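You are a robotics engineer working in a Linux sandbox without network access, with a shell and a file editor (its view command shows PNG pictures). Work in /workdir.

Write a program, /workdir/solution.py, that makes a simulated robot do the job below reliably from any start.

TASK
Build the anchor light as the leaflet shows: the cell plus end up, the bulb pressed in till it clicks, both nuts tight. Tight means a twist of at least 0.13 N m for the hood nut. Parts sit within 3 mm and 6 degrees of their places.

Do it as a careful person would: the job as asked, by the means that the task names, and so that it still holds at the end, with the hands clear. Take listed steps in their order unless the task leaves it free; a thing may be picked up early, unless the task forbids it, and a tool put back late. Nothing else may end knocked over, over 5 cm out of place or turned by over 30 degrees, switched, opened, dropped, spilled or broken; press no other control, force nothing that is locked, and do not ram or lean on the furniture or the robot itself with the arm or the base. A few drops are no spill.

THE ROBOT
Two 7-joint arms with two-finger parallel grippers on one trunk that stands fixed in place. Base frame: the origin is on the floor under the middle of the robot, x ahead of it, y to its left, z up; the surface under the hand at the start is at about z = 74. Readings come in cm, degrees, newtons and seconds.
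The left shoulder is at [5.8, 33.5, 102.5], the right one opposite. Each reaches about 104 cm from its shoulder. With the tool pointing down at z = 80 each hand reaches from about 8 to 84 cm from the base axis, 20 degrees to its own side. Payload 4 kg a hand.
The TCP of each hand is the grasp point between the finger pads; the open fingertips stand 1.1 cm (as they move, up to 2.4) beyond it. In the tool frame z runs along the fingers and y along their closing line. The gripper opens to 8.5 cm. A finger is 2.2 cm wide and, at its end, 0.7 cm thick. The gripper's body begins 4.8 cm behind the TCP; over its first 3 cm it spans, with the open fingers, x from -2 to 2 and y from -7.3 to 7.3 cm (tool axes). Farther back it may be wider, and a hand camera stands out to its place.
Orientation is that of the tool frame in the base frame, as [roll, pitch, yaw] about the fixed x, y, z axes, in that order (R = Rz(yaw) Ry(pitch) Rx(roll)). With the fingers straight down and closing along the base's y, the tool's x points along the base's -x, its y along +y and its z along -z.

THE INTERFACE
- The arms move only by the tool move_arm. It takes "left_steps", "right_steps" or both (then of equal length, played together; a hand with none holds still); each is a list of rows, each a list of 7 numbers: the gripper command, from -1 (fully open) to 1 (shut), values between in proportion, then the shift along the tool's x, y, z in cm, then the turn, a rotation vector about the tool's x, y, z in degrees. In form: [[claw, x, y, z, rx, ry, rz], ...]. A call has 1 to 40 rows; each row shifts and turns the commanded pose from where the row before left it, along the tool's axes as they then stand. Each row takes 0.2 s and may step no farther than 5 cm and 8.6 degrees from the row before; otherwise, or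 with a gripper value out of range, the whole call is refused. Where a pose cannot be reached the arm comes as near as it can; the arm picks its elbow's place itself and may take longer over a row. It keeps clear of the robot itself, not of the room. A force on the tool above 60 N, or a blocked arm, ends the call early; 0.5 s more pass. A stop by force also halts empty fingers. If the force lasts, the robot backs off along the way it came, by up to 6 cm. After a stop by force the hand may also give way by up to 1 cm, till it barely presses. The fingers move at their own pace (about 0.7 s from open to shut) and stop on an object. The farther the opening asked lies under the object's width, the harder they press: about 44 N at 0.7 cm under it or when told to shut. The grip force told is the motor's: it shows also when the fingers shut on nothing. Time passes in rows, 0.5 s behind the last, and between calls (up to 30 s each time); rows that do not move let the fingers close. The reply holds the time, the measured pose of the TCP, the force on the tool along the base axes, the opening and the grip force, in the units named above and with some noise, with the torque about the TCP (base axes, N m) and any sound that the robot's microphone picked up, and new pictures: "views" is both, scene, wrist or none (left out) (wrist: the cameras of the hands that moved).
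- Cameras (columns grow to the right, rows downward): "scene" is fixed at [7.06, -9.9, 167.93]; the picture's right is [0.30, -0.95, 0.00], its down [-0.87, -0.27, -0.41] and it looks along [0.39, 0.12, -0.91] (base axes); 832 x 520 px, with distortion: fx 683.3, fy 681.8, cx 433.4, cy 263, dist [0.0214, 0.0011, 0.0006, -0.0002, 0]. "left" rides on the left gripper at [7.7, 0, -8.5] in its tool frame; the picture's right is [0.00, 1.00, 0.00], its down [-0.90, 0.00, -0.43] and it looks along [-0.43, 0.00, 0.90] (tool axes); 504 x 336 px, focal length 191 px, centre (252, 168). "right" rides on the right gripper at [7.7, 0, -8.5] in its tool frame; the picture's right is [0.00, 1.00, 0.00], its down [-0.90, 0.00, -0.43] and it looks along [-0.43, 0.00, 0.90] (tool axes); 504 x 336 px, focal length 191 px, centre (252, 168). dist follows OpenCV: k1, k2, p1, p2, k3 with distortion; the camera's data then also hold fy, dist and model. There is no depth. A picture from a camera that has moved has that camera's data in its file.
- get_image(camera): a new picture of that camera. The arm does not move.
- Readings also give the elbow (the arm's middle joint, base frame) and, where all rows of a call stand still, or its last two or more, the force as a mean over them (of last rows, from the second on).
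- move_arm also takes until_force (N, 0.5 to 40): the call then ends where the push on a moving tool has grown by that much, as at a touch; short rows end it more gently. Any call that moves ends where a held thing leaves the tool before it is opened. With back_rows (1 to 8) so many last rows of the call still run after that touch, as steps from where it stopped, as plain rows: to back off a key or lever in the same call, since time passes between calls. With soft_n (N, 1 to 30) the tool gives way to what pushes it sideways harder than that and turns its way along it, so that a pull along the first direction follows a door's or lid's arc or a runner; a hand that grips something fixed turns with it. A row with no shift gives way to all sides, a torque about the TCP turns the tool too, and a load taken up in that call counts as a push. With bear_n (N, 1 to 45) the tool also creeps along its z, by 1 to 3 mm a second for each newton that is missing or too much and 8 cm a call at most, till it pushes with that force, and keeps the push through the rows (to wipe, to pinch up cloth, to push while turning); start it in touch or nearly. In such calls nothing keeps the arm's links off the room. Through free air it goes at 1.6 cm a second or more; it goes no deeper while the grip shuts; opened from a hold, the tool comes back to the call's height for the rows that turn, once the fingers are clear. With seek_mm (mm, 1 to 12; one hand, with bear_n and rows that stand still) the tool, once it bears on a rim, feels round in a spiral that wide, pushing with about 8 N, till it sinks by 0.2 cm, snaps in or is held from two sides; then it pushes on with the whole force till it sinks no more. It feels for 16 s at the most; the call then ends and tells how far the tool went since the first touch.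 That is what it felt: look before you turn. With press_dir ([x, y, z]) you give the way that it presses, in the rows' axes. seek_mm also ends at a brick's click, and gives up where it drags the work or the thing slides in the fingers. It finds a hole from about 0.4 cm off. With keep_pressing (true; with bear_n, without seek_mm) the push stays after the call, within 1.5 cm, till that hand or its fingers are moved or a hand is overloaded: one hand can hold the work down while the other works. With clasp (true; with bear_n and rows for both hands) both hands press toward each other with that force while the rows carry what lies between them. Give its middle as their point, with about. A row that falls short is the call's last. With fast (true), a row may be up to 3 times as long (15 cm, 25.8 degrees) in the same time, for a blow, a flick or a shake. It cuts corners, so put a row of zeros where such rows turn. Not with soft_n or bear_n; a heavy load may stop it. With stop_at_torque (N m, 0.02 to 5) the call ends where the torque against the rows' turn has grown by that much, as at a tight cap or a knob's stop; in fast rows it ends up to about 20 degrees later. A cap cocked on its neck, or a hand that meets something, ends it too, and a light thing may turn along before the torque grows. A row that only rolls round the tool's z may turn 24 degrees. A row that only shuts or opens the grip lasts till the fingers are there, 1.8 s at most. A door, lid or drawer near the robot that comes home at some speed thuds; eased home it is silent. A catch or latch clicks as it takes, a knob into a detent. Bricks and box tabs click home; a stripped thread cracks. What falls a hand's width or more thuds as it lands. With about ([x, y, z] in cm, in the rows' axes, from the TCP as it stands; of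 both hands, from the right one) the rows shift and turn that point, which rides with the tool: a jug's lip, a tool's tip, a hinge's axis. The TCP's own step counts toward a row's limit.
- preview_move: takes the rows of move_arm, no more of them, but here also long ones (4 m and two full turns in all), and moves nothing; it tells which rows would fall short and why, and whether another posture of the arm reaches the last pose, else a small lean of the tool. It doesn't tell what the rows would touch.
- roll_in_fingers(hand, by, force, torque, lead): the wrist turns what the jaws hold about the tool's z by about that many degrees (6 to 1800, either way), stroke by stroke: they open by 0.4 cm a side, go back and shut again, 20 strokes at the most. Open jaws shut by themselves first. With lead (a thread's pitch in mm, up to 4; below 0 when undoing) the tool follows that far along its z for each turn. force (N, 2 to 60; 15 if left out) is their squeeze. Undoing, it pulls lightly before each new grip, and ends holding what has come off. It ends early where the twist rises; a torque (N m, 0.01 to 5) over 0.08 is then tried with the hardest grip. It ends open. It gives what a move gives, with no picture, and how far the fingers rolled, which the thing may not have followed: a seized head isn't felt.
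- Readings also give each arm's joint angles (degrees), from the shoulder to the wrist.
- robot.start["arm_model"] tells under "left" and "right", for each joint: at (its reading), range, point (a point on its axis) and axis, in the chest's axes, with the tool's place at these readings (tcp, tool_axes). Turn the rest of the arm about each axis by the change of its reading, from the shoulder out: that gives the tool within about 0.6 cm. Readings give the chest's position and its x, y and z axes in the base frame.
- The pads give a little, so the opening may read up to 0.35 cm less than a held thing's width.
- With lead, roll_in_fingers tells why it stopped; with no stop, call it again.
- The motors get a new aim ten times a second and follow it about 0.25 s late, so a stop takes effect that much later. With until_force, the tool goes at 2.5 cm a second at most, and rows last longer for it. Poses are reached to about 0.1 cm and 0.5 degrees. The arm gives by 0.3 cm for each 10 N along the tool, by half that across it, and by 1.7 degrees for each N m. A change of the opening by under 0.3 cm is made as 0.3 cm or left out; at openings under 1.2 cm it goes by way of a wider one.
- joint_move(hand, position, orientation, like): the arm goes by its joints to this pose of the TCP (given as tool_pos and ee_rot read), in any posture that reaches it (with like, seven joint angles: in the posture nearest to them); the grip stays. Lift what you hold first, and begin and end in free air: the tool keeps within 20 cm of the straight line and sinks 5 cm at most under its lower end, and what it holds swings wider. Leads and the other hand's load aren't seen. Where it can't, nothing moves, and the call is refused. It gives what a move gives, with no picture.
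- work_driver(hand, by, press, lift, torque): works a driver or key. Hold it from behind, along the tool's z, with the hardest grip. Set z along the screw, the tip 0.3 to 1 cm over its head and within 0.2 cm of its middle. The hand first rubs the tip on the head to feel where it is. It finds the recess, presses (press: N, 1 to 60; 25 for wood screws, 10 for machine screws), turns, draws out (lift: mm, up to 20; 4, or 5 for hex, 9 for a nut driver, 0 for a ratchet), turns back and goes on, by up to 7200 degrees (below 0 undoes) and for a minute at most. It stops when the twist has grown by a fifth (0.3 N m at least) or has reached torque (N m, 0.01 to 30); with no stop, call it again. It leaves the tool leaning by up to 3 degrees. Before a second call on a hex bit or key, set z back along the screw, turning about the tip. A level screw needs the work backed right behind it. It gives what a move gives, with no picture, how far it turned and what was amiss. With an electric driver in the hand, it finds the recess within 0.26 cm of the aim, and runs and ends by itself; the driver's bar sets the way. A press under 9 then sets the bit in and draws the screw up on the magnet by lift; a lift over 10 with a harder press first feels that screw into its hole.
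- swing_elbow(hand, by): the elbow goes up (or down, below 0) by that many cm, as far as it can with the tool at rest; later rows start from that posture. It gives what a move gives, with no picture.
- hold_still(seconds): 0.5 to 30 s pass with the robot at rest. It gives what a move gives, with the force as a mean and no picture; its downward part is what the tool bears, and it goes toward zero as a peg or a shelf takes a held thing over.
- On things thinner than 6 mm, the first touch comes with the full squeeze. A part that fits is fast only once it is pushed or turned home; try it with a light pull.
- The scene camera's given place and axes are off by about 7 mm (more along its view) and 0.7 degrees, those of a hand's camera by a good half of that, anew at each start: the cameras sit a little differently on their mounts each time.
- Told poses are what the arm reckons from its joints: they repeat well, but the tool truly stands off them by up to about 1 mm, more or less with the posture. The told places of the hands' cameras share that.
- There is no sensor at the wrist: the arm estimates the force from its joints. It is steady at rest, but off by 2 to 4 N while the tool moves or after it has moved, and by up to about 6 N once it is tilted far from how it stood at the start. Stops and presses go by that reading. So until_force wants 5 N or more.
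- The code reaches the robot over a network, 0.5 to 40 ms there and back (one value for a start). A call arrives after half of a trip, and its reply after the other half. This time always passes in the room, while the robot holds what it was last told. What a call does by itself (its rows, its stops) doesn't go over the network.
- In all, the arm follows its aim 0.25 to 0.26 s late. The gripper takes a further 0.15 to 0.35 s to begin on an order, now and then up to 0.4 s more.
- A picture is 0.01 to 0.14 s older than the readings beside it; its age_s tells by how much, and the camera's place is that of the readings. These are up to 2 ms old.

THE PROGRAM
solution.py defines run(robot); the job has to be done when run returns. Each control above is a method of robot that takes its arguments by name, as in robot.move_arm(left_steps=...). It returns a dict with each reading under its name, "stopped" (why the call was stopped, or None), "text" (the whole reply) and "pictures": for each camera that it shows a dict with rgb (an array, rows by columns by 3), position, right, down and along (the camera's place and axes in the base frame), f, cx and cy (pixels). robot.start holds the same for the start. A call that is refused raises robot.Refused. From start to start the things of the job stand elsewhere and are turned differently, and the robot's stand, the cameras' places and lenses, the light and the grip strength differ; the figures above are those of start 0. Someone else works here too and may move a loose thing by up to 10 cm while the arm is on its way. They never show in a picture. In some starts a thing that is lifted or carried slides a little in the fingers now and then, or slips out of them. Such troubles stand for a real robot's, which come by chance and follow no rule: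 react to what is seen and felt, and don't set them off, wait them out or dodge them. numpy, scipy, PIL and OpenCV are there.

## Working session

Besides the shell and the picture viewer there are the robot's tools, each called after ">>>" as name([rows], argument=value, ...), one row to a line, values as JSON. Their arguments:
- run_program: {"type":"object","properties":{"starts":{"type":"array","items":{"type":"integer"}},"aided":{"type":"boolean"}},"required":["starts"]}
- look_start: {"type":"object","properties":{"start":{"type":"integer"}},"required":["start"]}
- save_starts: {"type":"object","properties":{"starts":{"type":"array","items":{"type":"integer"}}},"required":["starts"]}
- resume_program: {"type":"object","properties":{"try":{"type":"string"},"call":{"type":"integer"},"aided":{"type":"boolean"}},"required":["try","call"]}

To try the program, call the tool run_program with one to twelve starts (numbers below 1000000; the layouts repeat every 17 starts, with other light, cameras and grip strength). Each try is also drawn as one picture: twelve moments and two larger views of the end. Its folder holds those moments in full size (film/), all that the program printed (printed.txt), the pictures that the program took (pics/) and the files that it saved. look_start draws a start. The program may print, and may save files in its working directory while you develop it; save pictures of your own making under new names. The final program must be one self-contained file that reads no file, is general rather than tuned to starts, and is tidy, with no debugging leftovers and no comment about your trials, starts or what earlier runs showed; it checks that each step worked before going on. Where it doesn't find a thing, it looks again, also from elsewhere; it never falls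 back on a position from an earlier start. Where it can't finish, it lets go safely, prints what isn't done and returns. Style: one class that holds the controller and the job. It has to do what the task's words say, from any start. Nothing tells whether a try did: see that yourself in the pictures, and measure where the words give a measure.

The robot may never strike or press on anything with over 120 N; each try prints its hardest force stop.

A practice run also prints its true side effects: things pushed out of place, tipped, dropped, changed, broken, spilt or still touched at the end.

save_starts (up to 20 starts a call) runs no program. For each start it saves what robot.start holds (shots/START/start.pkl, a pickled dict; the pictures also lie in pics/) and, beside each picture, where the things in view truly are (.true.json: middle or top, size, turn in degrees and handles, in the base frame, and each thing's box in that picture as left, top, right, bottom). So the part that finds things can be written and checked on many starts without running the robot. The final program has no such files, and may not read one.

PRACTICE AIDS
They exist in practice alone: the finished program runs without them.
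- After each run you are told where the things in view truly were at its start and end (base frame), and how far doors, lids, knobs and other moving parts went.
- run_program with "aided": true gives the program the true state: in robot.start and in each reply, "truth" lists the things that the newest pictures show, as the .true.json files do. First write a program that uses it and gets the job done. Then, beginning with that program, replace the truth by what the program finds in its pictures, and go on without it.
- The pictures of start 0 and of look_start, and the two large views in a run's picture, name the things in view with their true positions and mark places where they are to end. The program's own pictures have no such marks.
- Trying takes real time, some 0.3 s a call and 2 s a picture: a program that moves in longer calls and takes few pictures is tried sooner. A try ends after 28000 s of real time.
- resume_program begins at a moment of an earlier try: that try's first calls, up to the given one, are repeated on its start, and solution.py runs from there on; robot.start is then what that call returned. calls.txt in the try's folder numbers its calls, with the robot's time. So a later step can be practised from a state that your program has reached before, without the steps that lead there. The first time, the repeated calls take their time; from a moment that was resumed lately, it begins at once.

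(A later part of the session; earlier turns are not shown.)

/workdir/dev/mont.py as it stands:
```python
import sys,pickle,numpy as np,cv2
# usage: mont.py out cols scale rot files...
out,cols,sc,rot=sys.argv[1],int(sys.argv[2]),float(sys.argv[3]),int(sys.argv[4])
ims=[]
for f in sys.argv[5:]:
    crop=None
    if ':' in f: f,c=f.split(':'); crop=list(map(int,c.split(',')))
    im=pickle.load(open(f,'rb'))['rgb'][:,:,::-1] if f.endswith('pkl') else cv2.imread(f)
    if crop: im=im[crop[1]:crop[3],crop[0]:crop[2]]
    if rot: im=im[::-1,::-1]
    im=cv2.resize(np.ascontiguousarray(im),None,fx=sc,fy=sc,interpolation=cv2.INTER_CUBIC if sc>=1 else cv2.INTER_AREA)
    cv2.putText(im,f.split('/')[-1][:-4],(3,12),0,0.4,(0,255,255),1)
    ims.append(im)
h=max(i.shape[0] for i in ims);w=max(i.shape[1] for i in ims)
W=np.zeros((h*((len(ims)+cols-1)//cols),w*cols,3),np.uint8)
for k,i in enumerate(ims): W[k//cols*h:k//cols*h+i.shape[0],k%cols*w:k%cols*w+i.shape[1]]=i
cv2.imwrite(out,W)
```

View /tmp/m.png

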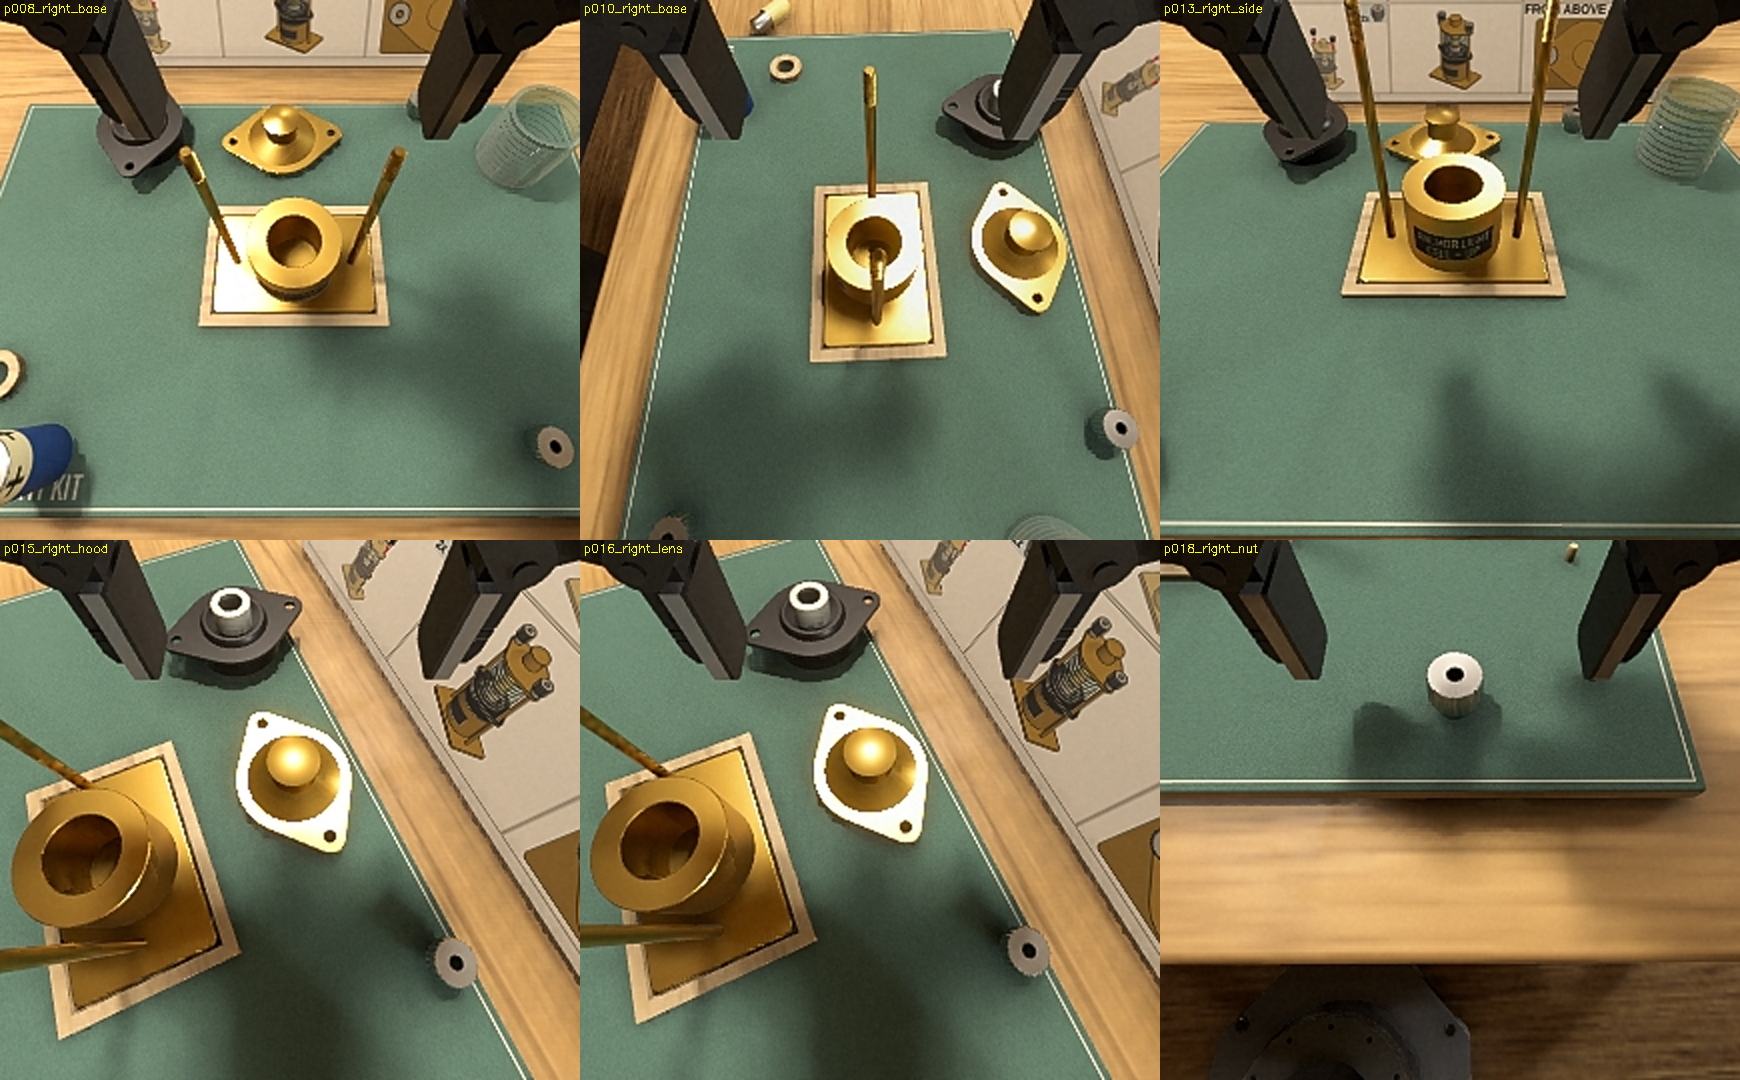

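```bash
cd /workdir; cat > dev/cal0.py <<'E'
import glob,pickle,numpy as np,cv2,sys
from scipy.spatial.transform import Rotation as Ro
from scipy.optimize import least_squares
from scipy.ndimage import map_coordinates
np.set_printoptions(precision=3,suppress=True,linewidth=200)
def load(pat):
    out=[]
    for f in sorted(glob.glob(pat)):
        p=pickle.load(open(f,'rb')); p['name']=f.split('/')[-1][:-4]; p['R']=np.array([p['right'],p['down'],p['along']]); out.append(p)
    return out
def proj(p,P,c=np.zeros(7)):
    q=(P-p['position'])@p['R'].T
    q=(q-c[3:6])@Ro.from_rotvec(c[:3],degrees=True).as_matrix()
    return q[:,:2]/np.maximum(q[:,2:],1e-3)*(p['f']+c[6])+[p['cx']-.5,p['cy']-.5]
def ray(p,uv,c):
    d=np.c_[(np.atleast_2d(uv)-[p['cx']-.5,p['cy']-.5])/(p['f']+c[6]),np.ones(len(np.atleast_2d(uv)))]
    return p['position']+c[3:6]@p['R'], d@Ro.from_rotvec(c[:3],degrees=True).as_matrix().T@p['R']
def board(g):
    x,y,yaw,z,a,b=g
    t=np.linspace(-.97,.97,60)
    P=np.r_[np.c_[a*t,b+0*t],np.c_[a*t,-b+0*t],np.c_[a+0*t,b*t],np.c_[-a+0*t,b*t]]
    T=np.r_[np.tile([1,0],(120,1)),np.tile([0,1],(120,1))]
    R=Ro.from_euler('z',yaw,degrees=True).as_matrix()
    return np.c_[P,0*P[:,0]]@R.T+[x,y,z],np.c_[T,0*T[:,0]]@R.T
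def calib(pics,g0,verbose=True,wf=0.01):
  x=np.r_[np.zeros(7),g0]
  for rng in (6,4,3,2,2):
    obs=[]
    for p in pics:
        P,T=board(x[7:]); uv=proj(p,P,x[:7]); t=proj(p,P+.01*T,x[:7])-uv; t/=np.linalg.norm(t,axis=1)[:,None]+1e-9; n=t[:,::-1]*[1,-1]
        ok=(uv[:,0]>8)&(uv[:,0]<496)&(uv[:,1]>8)&(uv[:,1]<328)
        s=np.arange(-rng-3,rng+3.01,.25)
        g=cv2.GaussianBlur(p['rgb'][:,:,2].astype(np.float32),(0,0),.7)
        S=uv[:,None]+n[:,None]*s[None,:,None]
        v=sum(map_coordinates(g,[S[...,1]+k*t[:,1:],S[...,0]+k*t[:,:1]],order=3,mode='nearest') for k in(-1,0,1))/3
        r=v[:,8:-8]-np.maximum(v[:,:-16],v[:,16:]); r2=v[:,8:-8]-(v[:,:-16]+v[:,16:])/2
        k=r[:,4:-4].argmax(1)+4; i=np.arange(len(k)); ok&=r[i,k]>12
        a,b,c=v[i,k+8-2],v[i,k+8],v[i,k+8+2]; off=np.clip((a-c)/(2*(a-2*b+c)-1e-9)*.5,-1,1)
        m=uv+n*(s[8:-8][k]+off)[:,None]
        obs.append((p,ok,m,n))
    def res(x,split=False):
        P,_=board(x[7:]); r=[((proj(p,P,x[:7])-m)*n).sum(1)[ok] for p,ok,m,n in obs]
        if split: return r
        return np.r_[np.concatenate(r),x[:3]*.3,x[3:6]*.3,x[6]*wf,(x[10]-74.9)*30,(x[7]-g0[0])*0]
    x=least_squares(res,x,loss='soft_l1',f_scale=.3).x
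  if verbose:
    print(x)
    print([ (len(r),round(float(np.median(abs(r))),2)) for r in res(x,True) if len(r)])
  return x
if __name__=='__main__':
    pics=load('runs/003_start0/p0*.pkl')
    for p in pics[::3]:
        d=p['read'];c=p['cam'];R=Ro.from_euler('xyz',d[c+'_ee_rot'],degrees=True).as_matrix()
        print(p['name'],R.T@(p['position']-d[c+'_tool_pos']),R.T@p['along'],R.T@p['right'],p['age_s'])
    x=calib(pics,[46.5,-5,0,74.9,14.4,23.4])
    x=calib(pics,[46.5,-5,0,74.9,14.4,23.4],wf=100)
    np.save('/tmp/cr.npy',x)
    pics=load('runs/002_start0/p0*left*.pkl')
    x=calib(pics,[46.5,-5,0,74.9,14.4,23.4],wf=100)
E
python3 dev/cal0.py
```

```text
p000_right_cal [ 7.635 -0.022 -8.347] [-0.431 -0.001  0.902] [0.002 1.    0.002] 0.036
p003_right_cal [ 7.725 -0.089 -8.357] [-0.43  -0.     0.903] [0.002 1.    0.001] 0.045
p006_right_cal [ 7.695 -0.058 -8.376] [-0.43   0.001  0.903] [0.002 1.    0.   ] 0.051
p009_right_base [ 7.644 -0.026 -8.367] [-0.429 -0.     0.903] [0.002 1.    0.001] 0.042
p012_right_base [ 7.698 -0.092 -8.366] [-0.429  0.001  0.903] [0.002 1.    0.   ] 0.028
p015_right_hood [ 7.655 -0.07  -8.357] [-0.43   0.001  0.903] [0.002 1.    0.   ] 0.035
p018_right_nut [ 7.635 -0.026 -8.357] [-0.43   0.001  0.903] [0.002 1.    0.   ] 0.04
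p021_right_grip [ 7.626  0.01  -8.353] [-0.431  0.     0.902] [0.001 1.    0.   ] 0.037
[ 0.092  0.048  0.107 -0.198  0.059 -0.825 -0.882 46.564 -5.142  0.042 74.906 14.596 23.57 ]
[(189, 0.22), (133, 0.08), (123, 0.11), (125, 0.14), (128, 0.11), (122, 0.11), (184, 0.09), (195, 0.1), (179, 0.18), (132, 0.12), (114, 0.12), (115, 0.19), (113, 0.09), (106, 0.13), (94, 0.22), (104, 0.08), (106, 0.1), (74, 0.14), (53, 0.19), (87, 0.12), (77, 0.1), (79, 0.11), (84, 0.12), (85, 0.11)]
[ 0.047  0.031  0.102 -0.179  0.03  -0.922 -0.001 46.556 -5.145  0.044 74.878 14.593 23.565]
[(188, 0.32), (132, 0.12), (124, 0.11), (126, 0.12), (128, 0.14), (122, 0.11), (184, 0.12), (194, 0.07), (178, 0.13), (132, 0.11), (114, 0.13), (115, 0.19), (113, 0.11), (113, 0.13), (95, 0.14), (104, 0.11), (106, 0.14), (75, 0.14), (54, 0.28), (88, 0.15), (78, 0.12), (80, 0.11), (85, 0.12), (86, 0.11)]
[ 0.06   0.247 -0.006 -0.341  0.17  -0.124 -0.    46.556 -5.051  0.09  75.138 14.555 23.473]
[(35, 0.23), (118, 0.09), (90, 0.1), (67, 0.14), (98, 0.14), (56, 0.05)]
```

```bash
cd /workdir; cat > dev/cal1.py <<'E'
import sys; sys.path.insert(0,'dev')
from cal0 import *
th=np.radians(25.5); CR=np.array([[0,1,0],[-np.cos(th),0,-np.sin(th)],[-np.sin(th),0,np.cos(th)]]); CP=np.array([7.7,0,-8.5])
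def tcp(pics):
    for p in pics:
        d=p['read'];c=p['cam'];R=Ro.from_euler('xyz',d[c+'_ee_rot'],degrees=True).as_matrix()
        p['position']=d[c+'_tool_pos']+R@CP; p['R']=CR@R.T; p['tR']=R; p['tp']=np.array(d[c+'_tool_pos'])
    return pics
if __name__=='__main__':
    pics=tcp(load('runs/003_start0/p0*.pkl'))
    x=calib(pics,[46.5,-5,0,74.9,14.4,23.4],wf=100)
    np.save('/tmp/cr.npy',x)
    pl=tcp(load('runs/002_start0/p0*left*.pkl'))
    xl=calib(pl,[46.5,-5,0,74.9,14.4,23.4],wf=100)
    out=[]
    for p,c,gap,tip in [(pics[18],x,8.51,1.1),(pl[9],xl,8.51,1.1),(pics[20],x,4.24,2.2),(pics[21],x,2.13,2.35)]:
        im=cv2.resize(p['rgb'][:,:,::-1],None,fx=4,fy=4,interpolation=cv2.INTER_CUBIC); im=(255*(im/255.)**.6).astype(np.uint8)
        P=np.array([[a,b*(gap/2+e),z] for a in(-1.1,1.1) for b in(-1,1) for e in (0,.7) for z in (tip,tip-3.75)])
        for u in (proj(p,P@p['tR'].T+p['tp'],c[:7])+.5)*4: cv2.circle(im,(int(u[0]),int(u[1])),2,(0,0,255),-1)
        out.append(im[150*4:300*4,140*4:364*4])
    cv2.imwrite('/tmp/m.png',np.vstack([np.hstack(out[:2]),np.hstack(out[2:])]))
E
python3 dev/cal1.py
```

```text
[ 0.057  0.043 -0.032 -0.152 -0.011 -0.832 -0.001 46.479 -5.098  0.073 74.904 14.599 23.588]
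[(189, 0.43), (131, 0.12), (125, 0.2), (122, 0.23), (127, 0.17), (123, 0.2), (185, 0.17), (194, 0.12), (178, 0.22), (132, 0.09), (117, 0.19), (114, 0.15), (112, 0.12), (99, 0.69), (95, 0.12), (104, 0.08), (106, 0.38), (75, 0.12), (54, 0.05), (88, 0.19), (78, 0.19), (80, 0.18), (85, 0.19), (85, 0.18)]
[ 0.166 -0.016 -0.148 -0.176  0.016 -0.034 -0.    46.453 -4.977  0.036 74.915 14.581 23.548]
[(35, 0.11), (119, 0.09), (89, 0.09), (67, 0.07), (98, 0.16), (57, 0.09)]
```

View /tmp/m.png

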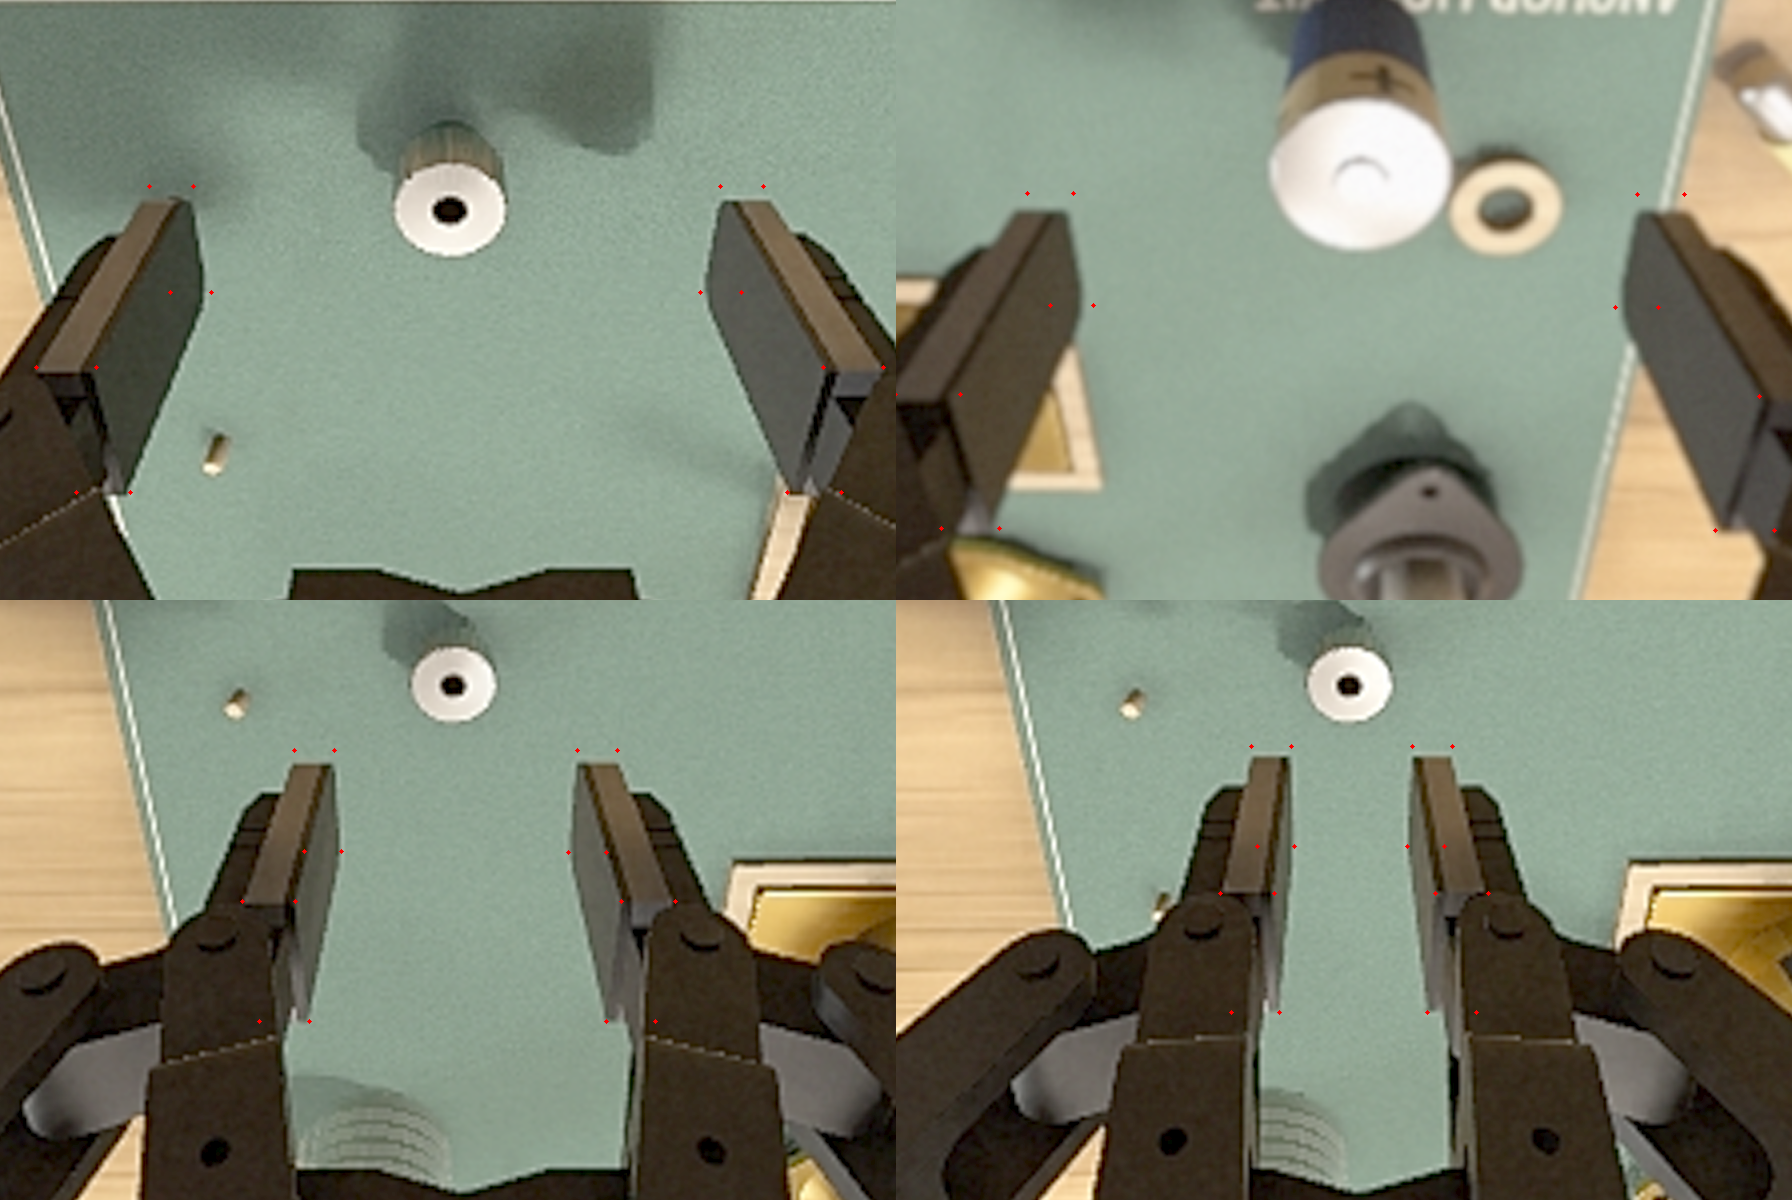

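```bash
cd /workdir; cat > dev/geo0.py <<'E'
import sys; sys.path.insert(0,'dev')
from cal0 import *
def edges(p,uv,n,rng):
    s=np.arange(-rng-1,rng+1.01,.25)
    g=cv2.GaussianBlur(np.sqrt(p['rgb'].astype(np.float32))*16,(0,0),.7)
    S=uv[:,None]+n[:,None]*s[None,:,None]
    v=np.stack([map_coordinates(g[...,c],[S[...,1],S[...,0]],order=3,mode='nearest') for c in range(3)],-1)
    d=np.linalg.norm(v[:,4:]-v[:,:-4],axis=2); ss=s[2:-2]
    k=(d*np.exp(-.3*(ss/rng)**2))[:,1:-1].argmax(1)+1;i=np.arange(len(k))
    a,b,c=d[i,k-1],d[i,k],d[i,k+1]; off=np.clip((a-c)/(2*(a-2*b+c)-1e-9),-1,1)*.25
    return uv+n*(ss[k]+off)[:,None],b
def circ(g,n=60):
    a=np.linspace(0,2*np.pi,n,endpoint=False)
    return np.c_[g[0]+g[3]*np.cos(a),g[1]+g[3]*np.sin(a),g[2]+0*a],np.c_[-np.sin(a),np.cos(a),0*a]
def fitc(pics,c,g,fix=(),rngs=(4,3,2,1.5,1.5)):
    g=np.array(g,float);g0=g.copy()
    for rng in rngs:
        obs=[]
        for p in pics:
            P,T=circ(g);uv=proj(p,P,c);t=proj(p,P+.01*T,c)-uv;t/=np.linalg.norm(t,axis=1)[:,None];n=t[:,::-1]*[1,-1]
            m,w=edges(p,uv,n,rng);ok=(w>8)&(uv>5).all(1)&(uv[:,0]<499)&(uv[:,1]<200);obs.append((p,ok,m,n))
        f=lambda g:np.concatenate([((proj(p,circ(g)[0],c)-m)*n).sum(1)[ok] for p,ok,m,n in obs]+[[(g[i]-g0[i])*100 for i in fix]])
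        r=least_squares(f,g,loss='cauchy',f_scale=.3);g=r.x
    return g,round(float(np.median(abs(r.fun))),2),len(r.fun)
def tri(obs,c):
    A=0;b=0
    for p,uv in obs:
        o,d=ray(p,uv,c);d=d[0]/np.linalg.norm(d);M=np.eye(3)-np.outer(d,d);A=A+M;b=b+M@o
    return np.linalg.solve(A,b)
if __name__=='__main__':
    pics=load('runs/003_start0/p0*.pkl');x=calib(pics,[46.5,-5,0,74.9,14.4,23.4],False,wf=100);c=x[:7]
    U=lambda X,Y:(400-(X%580+.5)/2-.5,270-(Y%540+.5)/2-.5)
    print('well',tri([(pics[8],U(294,241)),(pics[10],U(873,241)),(pics[13],U(1453,184))],c))
    print('rodL',tri([(pics[8],U(186,152)),(pics[10],U(870,69))],c))
    print('rodR',tri([(pics[8],U(400,152)),(pics[10],U(878,255))],c))
    print('rodLfoot',tri([(pics[8],U(238,261)),(pics[13],U(1389,235))],c))
    print('hoodholeR',tri([(pics[8],U(331,132)),(pics[10],U(1037,298)),(pics[15],U(330,836))],c))
    print('hoodholeL',tri([(pics[8],U(236,141)),(pics[10],U(1002,192)),(pics[15],U(262,723))],c))
    print('knob',tri([(pics[8],U(279,119)),(pics[10],U(1029,229)),(pics[15],U(292,760))],c))
    print('deckhole',tri([(pics[8],U(130,166)),(pics[10],U(952,105)),(pics[15],U(175,637))],c))
    B=[pics[i] for i in(7,8,9,10,13,15,17)]
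    for r in (1.75,3.0): print('well',fitc(B,c,[46.55,-5.14,79.5,r]))
    print('nut',fitc([pics[i] for i in(6,7,8,18,19,20)],c,[35.2,-19.9,76.9,1.05]),fitc([pics[i] for i in(18,19,20)],c,[35.2,-19.9,76.9,.3],fix=[2]))
    for r in (.7,1.2): print('socket',fitc([pics[i] for i in(14,15,16)],c,[57.65,7.4,78.9,r],fix=[2]))
    print('lens',fitc([pics[i] for i in(0,8,17)],c,[55.25,-22.8,81.1,2.8],fix=[2]))
E
python3 dev/geo0.py
```

```text
well [46.514 -5.104 79.86 ]
rodL [46.587 -1.    89.943]
rodR [46.572 -9.202 89.94 ]
rodLfoot [46.573 -0.968 75.377]
hoodholeR [57.567 -8.21  75.941]
hoodholeL [56.592 -0.265 76.158]
knob [57.109 -4.018 78.188]
deckhole [53.52   7.389 77.294]
well (array([46.573, -5.104, 79.856,  1.71 ]), 0.18, 359)
well (array([46.577, -5.104, 79.875,  2.991]), 0.23, 323)
nut (array([ 35.254, -19.922,  76.887,   0.985]), 0.1, 327) (array([ 35.259, -19.921,  76.9  ,   0.275]), 0.06, 134)
socket (array([57.65,  7.4 , 78.9 ,  0.7 ]), 0.0, 1)
socket (array([57.65,  7.4 , 78.9 ,  1.2 ]), 0.0, 1)
lens (array([ 55.236, -22.803,  81.101,   2.686]), 0.38, 102)
```

```bash
cd /workdir; cat > dev/base.py <<'E'
import numpy as np, pickle, cv2, time
from scipy.spatial.transform import Rotation as Ro
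np.set_printoptions(precision=2,suppress=True,linewidth=200)
DOWN=np.diag([-1.,1.,-1.])
def Rz(a): return Ro.from_euler('z',a,degrees=True).as_matrix()
def Ry(a): return Ro.from_euler('y',a,degrees=True).as_matrix()
def Rx(a): return Ro.from_euler('x',a,degrees=True).as_matrix()
def Y(a): return Rz(a)@DOWN
def claw(g): return float(np.clip(1-g/4.255,-1,1))
class B:
    def __init__(s,robot):
        s.robot=robot; s.r=robot.start; s.n=0; s.truth={}
        s.claw={h:(1 if s.r[h+'_gripper_force']>10 else claw(s.r[h+'_finger_gap'])) for h in('left','right')}
        s.cmd={h:s.pose(h) for h in('left','right')}
    def pose(s,h):
        return np.array(s.r[h+'_tool_pos']),Ro.from_euler('xyz',s.r[h+'_ee_rot'],degrees=True).as_matrix()
    def take(s,r):
        s.r={**s.r,**r}; return r
    def say(s,h,tag,r):
        extra=[l for l in r['text'].split('\n') if not l.startswith(('left_','right_','time:','chest','left joints','right joints'))]
        print(tag,h[0],'p',s.pose(h)[0],r[h+'_ee_rot'],'F',r[h+'_force'],'T',r[h+'_torque'],'g',r[h+'_finger_gap'],r[h+'_gripper_force'],'t',r['time'],np.round(r[h+'_joint angles']).astype(int),*extra)
    def rows(s,h,p,R,step=4.,turn=8.):
        p0,R0=s.cmd[h]; rv=Ro.from_matrix(R0.T@R).as_rotvec(degrees=True)
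        n=max(1,int(np.ceil(max(np.linalg.norm(p-p0)/step,np.linalg.norm(rv)/turn))))
        out=[];Rc=R0
        for i in range(n):
            out.append([s.claw[h],*map(float,Rc.T@(p-p0)/n),*map(float,rv/n)])
            Rc=Rc@Ro.from_rotvec(rv/n,degrees=True).as_matrix()
        return out
    def go(s,h,p,R=None,step=4.,turn=8.,quiet=False,**k):
        p=np.array(p,float)
        if R is None: R=s.cmd[h][1]
        rows=s.rows(h,p,R,step,turn)
        r=s.take(s.robot.move_arm(**{h+'_steps':rows[:40]},**k))
        p1,R1=s.pose(h)
        s.cmd[h]=(p,R)
        if r['stopped'] or k or np.linalg.norm(p1-p)>.5: s.cmd[h]=(p1,R1)
        if not quiet or r['stopped']: s.say(h,f'go {p} e{p1-p}',r)
        return r
    def up(s,h,d,**k): return s.go(h,s.cmd[h][0]+[0,0,d],**k)
    def still(s,h,n,**k):
        r=s.take(s.robot.move_arm(**{h+'_steps':[[s.claw[h],0,0,0,0,0,0]]*n},**k)); s.say(h,f'still {k}',r)
        if k: s.cmd[h]=s.pose(h)
        return r
    def grip(s,h,g):
        s.claw[h]=claw(g)
        r=s.take(s.robot.move_arm(**{h+'_steps':[[s.claw[h],0,0,0,0,0,0]]})); s.say(h,f'grip {g}',r)
        return r
    def pic(s,c,tag='',show=()):
        s.take(s.robot.hold_still(seconds=0.5))
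        r=s.robot.get_image(camera=c)
        p=r['pictures'][c]
        s.seen=r.get('truth') or []
        for t in s.seen:
            s.truth[t['name']]=t
            if any(k in t['name'] for k in show): print('   truth',list(t.values()))
        d=dict(p); d['cam']=c; d['truth']=r.get('truth'); d['read']={k:v for k,v in s.r.items() if k not in('pictures','scene','left','right','arm_model','truth')}
        pickle.dump(d,open(f'p{s.n:03d}_{c}_{tag}.pkl','wb')); s.n+=1
        return p
    def where(s,name): 
        t=[t for k,t in s.truth.items() if name in k][0]
        return np.array(t['centre']),t['yaw']
    def lookat(s,h,target,az,el,dist):
        R=Rz(az)@Ry(-(90-el-25.5-5))@DOWN
        v=np.array([np.cos(np.radians(az))*np.cos(np.radians(el)),np.sin(np.radians(az))*np.cos(np.radians(el)),-np.sin(np.radians(el))])
        return s.go(h,np.array(target)-v*dist-R@[7.7,0,-8.5],R)
E
cat > dev/e3.py <<'E'
def run(robot):
    b=B(robot); L,R='left','right'; C=np.array([46.5,-5,0])
    print(robot.preview_move(left_steps=[[-1,0,0,0,0,0,0],[-1,0,0,0,0,0,-200]]))
    b.go(R,[42,-35,100],Y(0)); b.lookat(R,[46.5,-5,85],35,20,27)
    b.go(L,[34.6,10,88],Y(-60)); b.pic(L,'cell',['cell']); c,_=b.where('cell')
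    b.grip(L,6); b.go(L,[c[0],c[1],82.0]); b.grip(L,0); b.up(L,17); b.pic(L,'cellheld',['cell'])
    b.go(L,C+[0,0,99]); b.go(L,C+[0,0,88]); b.pic(L,'cellover',['cell']); b.pic(R,'cellover')
    b.go(L,C+[0,0,82.2],step=.4,until_force=8); b.pic(R,'cellin',['cell'])
    b.grip(L,5); b.up(L,12); b.pic(L,'celldone',['cell','base'])
    b.go(L,[55,10,95]); b.pic(L,'deck',['deck']); c,yaw=b.where('deck')
    b.go(L,[c[0],c[1],86],Y(yaw+90-60-180)); b.pic(L,'deck',['deck']); c,yaw=b.where('deck')
    b.go(L,[c[0],c[1],80.0],Y(yaw+90-60-180)); b.pic(L,'deck',['deck']); b.grip(L,0); b.up(L,17);b.pic(L,'deckheld',['deck'])
    b.go(L,C+[0,0,97],Y(-60)); b.pic(L,'deckover',['deck']); b.pic(R,'deckover')
    b.go(L,C+[0,0,93.5]); b.pic(L,'deckover',['deck']); b.pic(R,'deckover')
    b.go(L,C+[0,0,83],step=.4,until_force=8); b.pic(R,'deckin',['deck']); b.pic(L,'deckin')
E
cat dev/base.py dev/e3.py > solution.py
```

```text
(no output)
```

>>> run_program(starts=[0], aided=true)

```text
start 0: the program ran to its end; ended at 52 s after 53 calls; force stops 0; side effects: riding cell is still touched; picture: runs/004_start0/film.png
truly, at the start (base frame, cm): blue cell middle [34.6, 10.0, 77.9], turned 121.0 degrees; lamp deck middle [57.6, 7.5, 76.9], turned -1.0 degrees; ribbed lens middle [55.2, -22.7, 78.0], turned 166.0 degrees; lamp hood middle [57.1, -4.0, 76.7], turned 96.0 degrees; yellow bulb middle [36.9, 21.8, 74.9], turned 138.0 degrees; hood nut middle [35.2, -19.8, 75.9], turned -117.0 degrees; hood nut middle [60.2, -15.8, 75.9], turned 149.0 degrees; anchor light base middle [46.5, -5.0, 82.4], turned -90.0 degrees; anchor light kit board middle [46.5, -5.0, 74.8], turned -90.0 degrees; anchor light leaflet middle [76.0, -5.0, 87.3], turned -90.0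 degrees
truly, at the end (base frame, cm): blue cell middle [46.5, -5.0, 78.4], turned 121.0 degrees; lamp deck middle [57.6, 7.5, 76.9], turned -1.0 degrees; ribbed lens middle [55.2, -22.7, 78.0], turned 165.0 degrees; lamp hood middle [57.1, -4.0, 76.7], turned 96.0 degrees; yellow bulb middle [36.9, 21.8, 74.9], turned 138.0 degrees; hood nut middle [35.2, -19.8, 75.9], turned -117.0 degrees; hood nut middle [60.2, -15.8, 75.9], turned 148.0 degrees; anchor light base middle [46.5, -5.0, 82.4], turned -90.0 degrees; anchor light kit board middle [46.5, -5.0, 74.8], turned -90.0 degrees; anchor light leaflet middle [76.0, -5.0, 87.3], turned -90.0 degrees
3, -0.1, -0.06] g 4.96 0.0 t 28.3 [ -7  60 -83  73  60  92 175]
   truth ['lamp deck', [57.6, 7.5, 76.9], [10.0, 6.9, 4.0], -1.0, 0, [74.9, 78.9]]
go [57.6  7.5 86. ] e[-2.32  2.28  7.81] l p [55.28  9.78 93.81] [-179.8, 0.2, 111.6] F [-0.8, 0.5, 0.5] T [-0.17, -0.15, -0.02] g 4.96 0.1 t 31.3 [  -3   81 -116   73   88  117  175] left hand out of reach, approached as far as the arm can: row 2 (row 2: joint 6, 7 at its end (1 is at the shoulder); short by 0.7 cm and 7.0 degrees)
   truth ['lamp deck', [57.6, 7.5, 76.9], [10.0, 6.9, 4.0], -1.0, 0, [74.9, 78.9]]
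go [57.6  7.5 80. ] e[-2.35  2.37 13.71] l p [55.25  9.87 93.71] [-179.8, 0.2, 111.6] F [-1.2, 0.9, 1.5] T [-0.27, -0.21, 0.01] g 4.96 0.1 t 33.0 [  -3   81 -116   74   88  117  175] left hand out of reach, approached as far as the arm can: row 1 (row 1: joint 6, 7 at its end (1 is at the shoulder); short by 1.2 cm and 8.0 degrees)
   truth ['lamp deck', [57.6, 7.5, 76.9], [10.0, 6.9, 4.0], -1.0, 0, [74.9, 78.9]]
grip 0 l p [55.26  9.89 93.73] [-179.9, -0.2, 111.6] F [-0.1, -0.4, 1.3] T [0.06, -0.01, 0.02] g 0.0 27.2 t 35.5 [  -3   81 -116   73   88  117  175]
go [ 55.25   9.87 110.71] e[ -0.21   0.04 -14.76] l p [55.04  9.91 95.95] [179.7, 0.2, 111.7] F [-0.8, -1.9, -1.4] T [0.18, -0.28, -0.03] g 0.0 27.1 t 36.2 [  -2   78 -116   72   86  118  175] left hand out of reach, approached as far as the arm can: row 1 (row 1: joint 6, 7 at its end (1 is at the shoulder); short by 1.2 cm and 0.0 degrees)
   truth ['lamp deck', [57.6, 7.5, 76.9], [10.0, 6.9, 4.0], -1.0, 0, [74.9, 78.9]]
go [46.5 -5.  97. ] e[ 0.06 -0.05  0.03] l p [46.56 -5.05 97.03] [-179.9, -0.4, 120.4] F [-1.4, 0.5, 0.3] T [-0.23, -0.13, 0.05] g 0.0 26.8 t 38.7 [ 14  68 -97  66  72 105 156]
   truth ['lamp deck', [57.6, 7.5, 76.9], [10.0, 6.9, 4.0], -1.0, 0, [74.9, 78.9]]
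go [46.5 -5.  93.5] e[-0.03 -0.01  0.05] l p [46.47 -5.01 93.55] [-179.8, -0.2, 120.2] F [-1.5, -1.1, 1.0] T [0.05, -0.25, 0.17] g 0.0 26.6 t 41.5 [ 13  70 -96  70  72 102 154]
   truth ['lamp deck', [57.6, 7.5, 76.9], [10.0, 6.9, 4.0], -1.0, 0, [74.9, 78.9]]
go [46.5 -5.  83. ] e[ 0.   -0.05  0.8 ] l p [46.5  -5.05 83.8 ] [-179.8, -0.2, 120.2] F [-0.8, -1.0, 0.4] T [0.08, -0.19, 0.1] g 0.0 27.0 t 49.5 [ 11  78 -92  78  78  94 150] stopped in row 27 (left hand): the force on the tool changed by as much as was asked; the commanded pose now lies on the row's line, as far along as the tool got
   truth ['lamp deck', [57.6, 7.5, 76.9], [10.0, 6.9, 4.0], -1.0, 0, [74.9, 78.9]]
```

```bash
cd /workdir; head -22 runs/004_start0/printed.txt | cut -c1-1200 | sed 's/T \[[^]]*\]//' ; python3 dev/mont.py /tmp/m.png 3 1.7 1 $(for f in runs/004_start0/p00{2,3,4}*.pkl; do echo $f:110,0,400,300; done)
```

```text
{'stopped': None, 'text': 'every row is in reach', 'every row is in reach': '', 'truth': [{'name': 'blue cell', 'centre': [34.6, 10.0, 77.9], 'size': [3.3, 3.3, 6.1], 'yaw': 121.0, 'tilt': 0, 'foot_top_z': [74.9, 81.0]}, {'name': 'lamp deck', 'centre': [57.6, 7.5, 76.9], 'size': [10.0, 6.9, 4.0], 'yaw': -1.0, 'tilt': 0, 'foot_top_z': [74.9, 78.9]}, {'name': 'ribbed lens', 'centre': [55.2, -22.7, 78.0], 'size': [5.6, 5.6, 6.2], 'yaw': 166.0, 'tilt': 0, 'foot_top_z': [74.9, 81.1]}, {'name': 'lamp hood', 'centre': [57.1, -4.0, 76.7], 'size': [10.0, 6.9, 3.6], 'yaw': 96.0, 'tilt': 0, 'foot_top_z': [74.9, 78.5]}, {'name': 'yellow bulb', 'centre': [36.9, 21.8, 74.9], 'size': [1.9, 1.9, 4.7], 'yaw': 138.0, 'tilt': 90, 'foot_top_z': [73.6, 76.3]}, {'name': 'hood nut', 'centre': [35.2, -19.8, 75.9], 'size': [2.1, 2.1, 2.0], 'yaw': -117.0, 'tilt': 0, 'foot_top_z': [74.9, 76.9]}, {'name':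 'hood nut', 'centre': [60.2, -15.8, 75.9], 'size': [2.1, 2.1, 2.0], 'yaw': 149.0, 'tilt': 0, 'foot_top_z': [74.9, 76.9]}, {'name': 'anchor light base', 'centre': [46.5, -5.0, 82.4], 'size': [11.2, 7.2, 15.0], 'yaw': -90.0, 'tilt': 0, 'foot_top_z': [74.9, 89.9]}, {'name': 'anchor light kit board', 'centre': [
go [ 42. -35. 100.] e[0.   0.06 0.04] r p [ 42.   -34.94 100.04] [179.9, 0.2, -180.0] F [0.2, -0.1, -0.1]  g 8.51 0.0 t 1.1 [-50  19 -60 103  18  68 164]
go [ 35.01 -13.04  92.57] e[ 0.85 -2.26  0.87] r p [ 35.86 -15.3   93.44] [178.4, 35.2, -149.7] F [0.0, -1.5, -0.8]  g 8.51 0.1 t 3.6 [-57   3 -84 145  50  -1 134] right hand out of reach, approached as far as the arm can: row 7 (row 7: joint 4 at its end (1 is at the shoulder); short by 2.6 cm and 6.0 degrees)
go [34.6 10.  88. ] e[-0.05  0.   -0.09] l p [34.55 10.   87.91] [180.0, -0.2, 119.9] F [1.8, 1.9, -0.5]  g 8.51 0.1 t 5.7 [ -5  38 -65 114  42  56 158]
   truth ['blue cell', [34.6, 10.0, 77.9], [3.3, 3.3, 6.1], 121.0, 0, [74.9, 81.0]]
grip 6 l p [34.6   9.99 87.98] [-180.0, -0.1, 120.1] F [0.7, 1.1, -2.4]  g 6.04 0.0 t 8.1 [ -5  38 -65 114  42  56 158]
go [34.6 10.  82. ] e[-0.11  0.04 -0.03] l p [34.49 10.04 81.97] [-179.9, -0.2, 120.1] F [-0.7, -0.9, 1.2]  g 6.04 0.2 t 9.0 [  0  43 -58 118  51  48 152]
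grip 0 l p [34.58 10.08 82.  ] [-179.9, -0.1, 120.1] F [1.2, -0.1, -0.1]  g 3.29 43.5 t 10.3 [  0  43 -58 118  51  48 152]
go [34.6 10.  99. ] e[-0.07  0.03  0.01] l p [34.53 10.03 99.01] [-179.9, -0.1, 120.1] F [0.9, 0.0, -2.9]  g 3.29 43.7 t 11.8 [-14  34 -83 103  35  75 163]
   truth ['blue cell', [34.5, 10.0, 95.0], [3.3, 3.3, 6.1], 121.0, 0, [92.0, 98.1]]
go [46.5 -5.  99. ] e[ 0.03  0.   -0.09] l p [46.53 -5.   98.91] [-180.0, -0.1, 120.1] F [-0.9, 0.0, -0.8]  g 3.29 44.2 t 14.4 [ 16  51 -66  64  45  90 168]
go [46.5 -5.  88. ] e[-0.07 -0.01 -0.09] l p [46.43 -5.01 87.91] [-180.0, -0.1, 120.1] F [-0.1, -1.0, -1.1]  g 3.29 43.5 t 15.5 [ 15  57 -63  76  50  77 163]
   truth ['blue cell', [46.5, -5.1, 84.0], [3.3, 3.3, 6.1], 121.0, 0, [81.0, 87.1]]
go [46.5 -5.  82.2] e[-0.02 -0.01  0.2 ] l p [46.48 -5.01 82.4 ] [179.9, -0.1, 120.1] F [-1.2, 0.1, 4.8]  g 3.29 44.4 t 21.1 [ 15  61 -60  79  54  71 160]
   truth ['blue cell', [46.5, -5.0, 78.4], [3.3, 3.3, 6.1], 121.0, 0, [75.4, 81.5]]
grip 5 l p [46.48 -5.01 82.4 ] [-180.0, -0.1, 120.1] F [-0.4, -1.0, 1.2]  g 4.96 0.0 t 23.8 [ 15  61 -60  79  54  71 160]
go [46.48 -5.01 94.4 ] e[ 0.01  0.12 -0.24] l p [46.49 -4.89 94.16] [-180.0, 0.0, 120.1] F [-1.0, -0.5, -2.8]  g 4.96 0.1 t 25.1 [ 15  53 -64  70  46  83 166]
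   truth ['blue cell', [46.5, -5.0, 78.4], [3.3, 3.3, 6.1], 121.0, 0, [75.4, 81.5]]
   truth ['anchor light base', [46.5, -5.0, 82.4], [11.2, 7.2, 15.0], -90.0, 0, [74.9, 89.9]]
go [55. 10. 95.] e[ 0.02 -0.07 -0.35] l p [55.02  9.93 94.65] [-180.0, -0.1, 120.1] F [0.1, 1.3, -0.3]  g 4.96 0.0 t 28.3 [ -7  60 -83  73  60  92 175]
   truth ['lamp deck', [57.6, 7.5, 76.9], [10.0, 6.9, 4.0], -1.0, 0, [74.9, 78.9]]
go [57.6  7.5 86. ] e[-2.32  2.28  7.81] l p [55.28  9.78 93.81] [-179.8, 0.2, 111.6] F [-0.8, 0.5, 0.5]  g 4.96 0.1 t 31.3 [  -3   81 -116   73   88  117  175] left hand out of reach, approached as far as the arm can: row 2 (row 2: joint 6, 7 at its end (1 is at the shoulder); short by 0.7 cm and 7.0 degrees)
```

View /tmp/m.png

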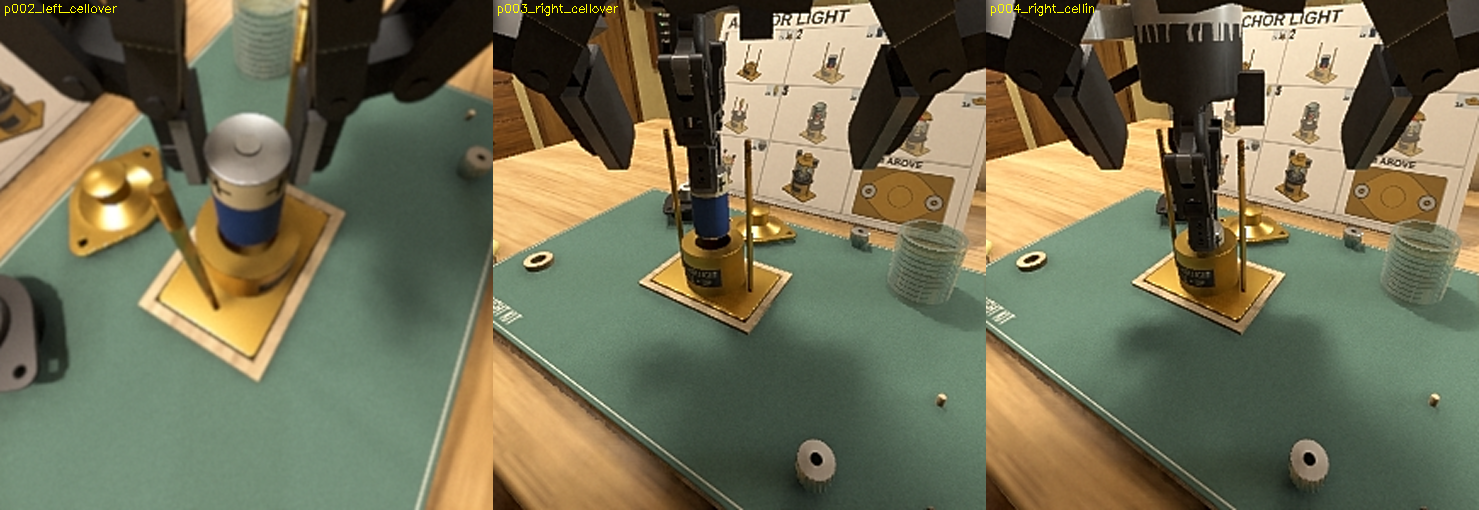

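```bash
cd /workdir; python3 - <<'E'
s=open('dev/base.py').read()
a=s.index("    def rows(s,h");b=s.index("    def go(s,h")
s=s[:a]+'''    def split(s,h,R):
        z=R[:,2]; ax=np.cross([0,0,-1.],z); n=np.linalg.norm(ax)
        sw=ax/max(n,1e-9)*np.degrees(np.arctan2(n,-z[2]))
        M=Ro.from_rotvec(-sw,degrees=True).as_matrix()@R@DOWN
        mid=130 if h=='left' else -130
        return np.r_[sw,(np.degrees(np.arctan2(M[1,0],M[0,0]))-mid+180)%360-180+mid]
    def rows(s,h,p,R,step=4.,turn=8.,start=None):
        p0,R0=start or s.cmd[h]; a,b=s.split(h,R0),s.split(h,R)
        n=max(1,int(np.ceil(max(np.linalg.norm(p-p0)/step,(np.linalg.norm((a-b)[:3])+abs(a-b)[3])/turn))))
        out=[];Rc=R0
        for i in range(n):
            q=a+(b-a)*(i+1)/n; Rn=Ro.from_rotvec(q[:3],degrees=True).as_matrix()@Y(q[3])
            out.append([s.claw[h],*map(float,Rc.T@(p-p0)/n),*map(float,Ro.from_matrix(Rc.T@Rn).as_rotvec(degrees=True))]); Rc=Rn
        return out
'''+s[b:]
s=s.replace("        r=s.take(s.robot.move_arm(**{h+'_steps':rows[:40]},**k))\n","        for i in range(0,len(rows),40):\n            r=s.take(s.robot.move_arm(**{h+'_steps':rows[i:i+40]},**k))\n            if r['stopped']: break\n")
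s=s.replace("class B:","LOG=open('log.txt','w')\ndef print(*a):\n    LOG.write(' '.join(map(str,a))+'\\n'); LOG.flush()\nclass B:")
s=s.replace("""'p',s.pose(h)[0],r[h+'_ee_rot'],'F',r[h+'_force'],'T',r[h+'_torque'],'g',r[h+'_finger_gap'],r[h+'_gripper_force'],'t',r['time'],np.round(r[h+'_joint angles']).astype(int),*extra)""","""'p',s.pose(h)[0],'F',r[h+'_force'],'Tz',r[h+'_torque'][2],'g',r[h+'_finger_gap'],r[h+'_gripper_force'],'t',r['time'],np.round(r[h+'_joint angles']).astype(int),*[e.replace('; the commanded pose now lies on the row\\'s line, as far along as the tool got','').replace('the force on the tool changed by as much as was asked','force') for e in extra])""")
s=s.replace("s.say(h,f'go {p} e{p1-p}',r)","s.say(h,f'go e{p1-p}',r)").replace("print('   truth',list(t.values()))","print('   truth',t['name'],t['centre'],t['yaw'],t['tilt'],t['foot_top_z'])")
s=s.replace("def go(s,h,p,R=None,step=4.,turn=8.,quiet=False,**k):","def go(s,h,p,R=None,step=4.,turn=8.,quiet=True,**k):").replace("if not quiet or r['stopped']:","if not quiet or k or r['stopped'] or 'sound' in r['text']:")
open('dev/base.py','w').write(s)
E
cat > dev/e3.py <<'E'
def lean(a,al):
    # hand leans toward horizontal unit vector a by al, camera on the upper side
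    z=-np.cos(np.radians(al))*np.array([0,0,1.])-np.sin(np.radians(al))*a
    x=-np.cos(np.radians(al))*a+np.sin(np.radians(al))*np.array([0,0,1.])
    return np.c_[x,np.cross(z,x),z]
def run(robot):
    b=B(robot); L,R='left','right'; C=np.array([46.5,-5,0])
    b.go(R,[42,-35,100],Y(0)); b.lookat(R,[46.5,-5,85],90-180+180-20,22,30) if 0 else b.go(R,[45,-45,100],Y(-20))
    b.go(L,[34.6,10,88],Y(60)); b.pic(L,'cell',['cell']); c,_=b.where('cell')
    b.grip(L,6); b.go(L,[c[0],c[1],81.9]); b.grip(L,0); b.up(L,17)
    b.go(L,C+[0,0,99]); b.go(L,C+[0,0,88])
    b.go(L,C+[0,0,82.0],step=.4,until_force=8)
    b.grip(L,5); b.up(L,12); b.pic(L,'celldone',['cell','base'])
    b.go(L,[55,10,95]); b.pic(L,'deck',['deck']); c,yaw=b.where('deck')
    g=yaw+90+120-180
    b.go(L,[c[0],c[1],86],Y(g)); b.pic(L,'deck',['deck']); c,yaw=b.where('deck')
    b.go(L,[c[0],c[1],80.0],Y(g)); b.pic(L,'deck',['deck']); b.grip(L,0); b.up(L,17);b.pic(L,'deckheld',['deck'])
    b.go(L,C+[0,0,97],Y(120)); b.pic(L,'deckover',['deck'])
    b.lookat(R,[46.5,-5,90],25,8,24); b.pic(R,'deckover')
    b.go(L,C+[0,0,94]); b.pic(L,'deckover',['deck']); b.pic(R,'deckover')
    b.go(L,C+[0,0,83],step=.4,until_force=8); b.pic(R,'deckin',['deck']); b.pic(L,'deckin')
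    b.grip(L,4.5); b.up(L,10); b.pic(L,'deckdone',['deck'])
    b.go(R,[45,-45,100],Y(-20))
    b.go(L,[37,20,94],Y(120)); b.pic(L,'bulb',['bulb'])
E
cat dev/base.py dev/e3.py > solution.py
```

```text
(no output)
```

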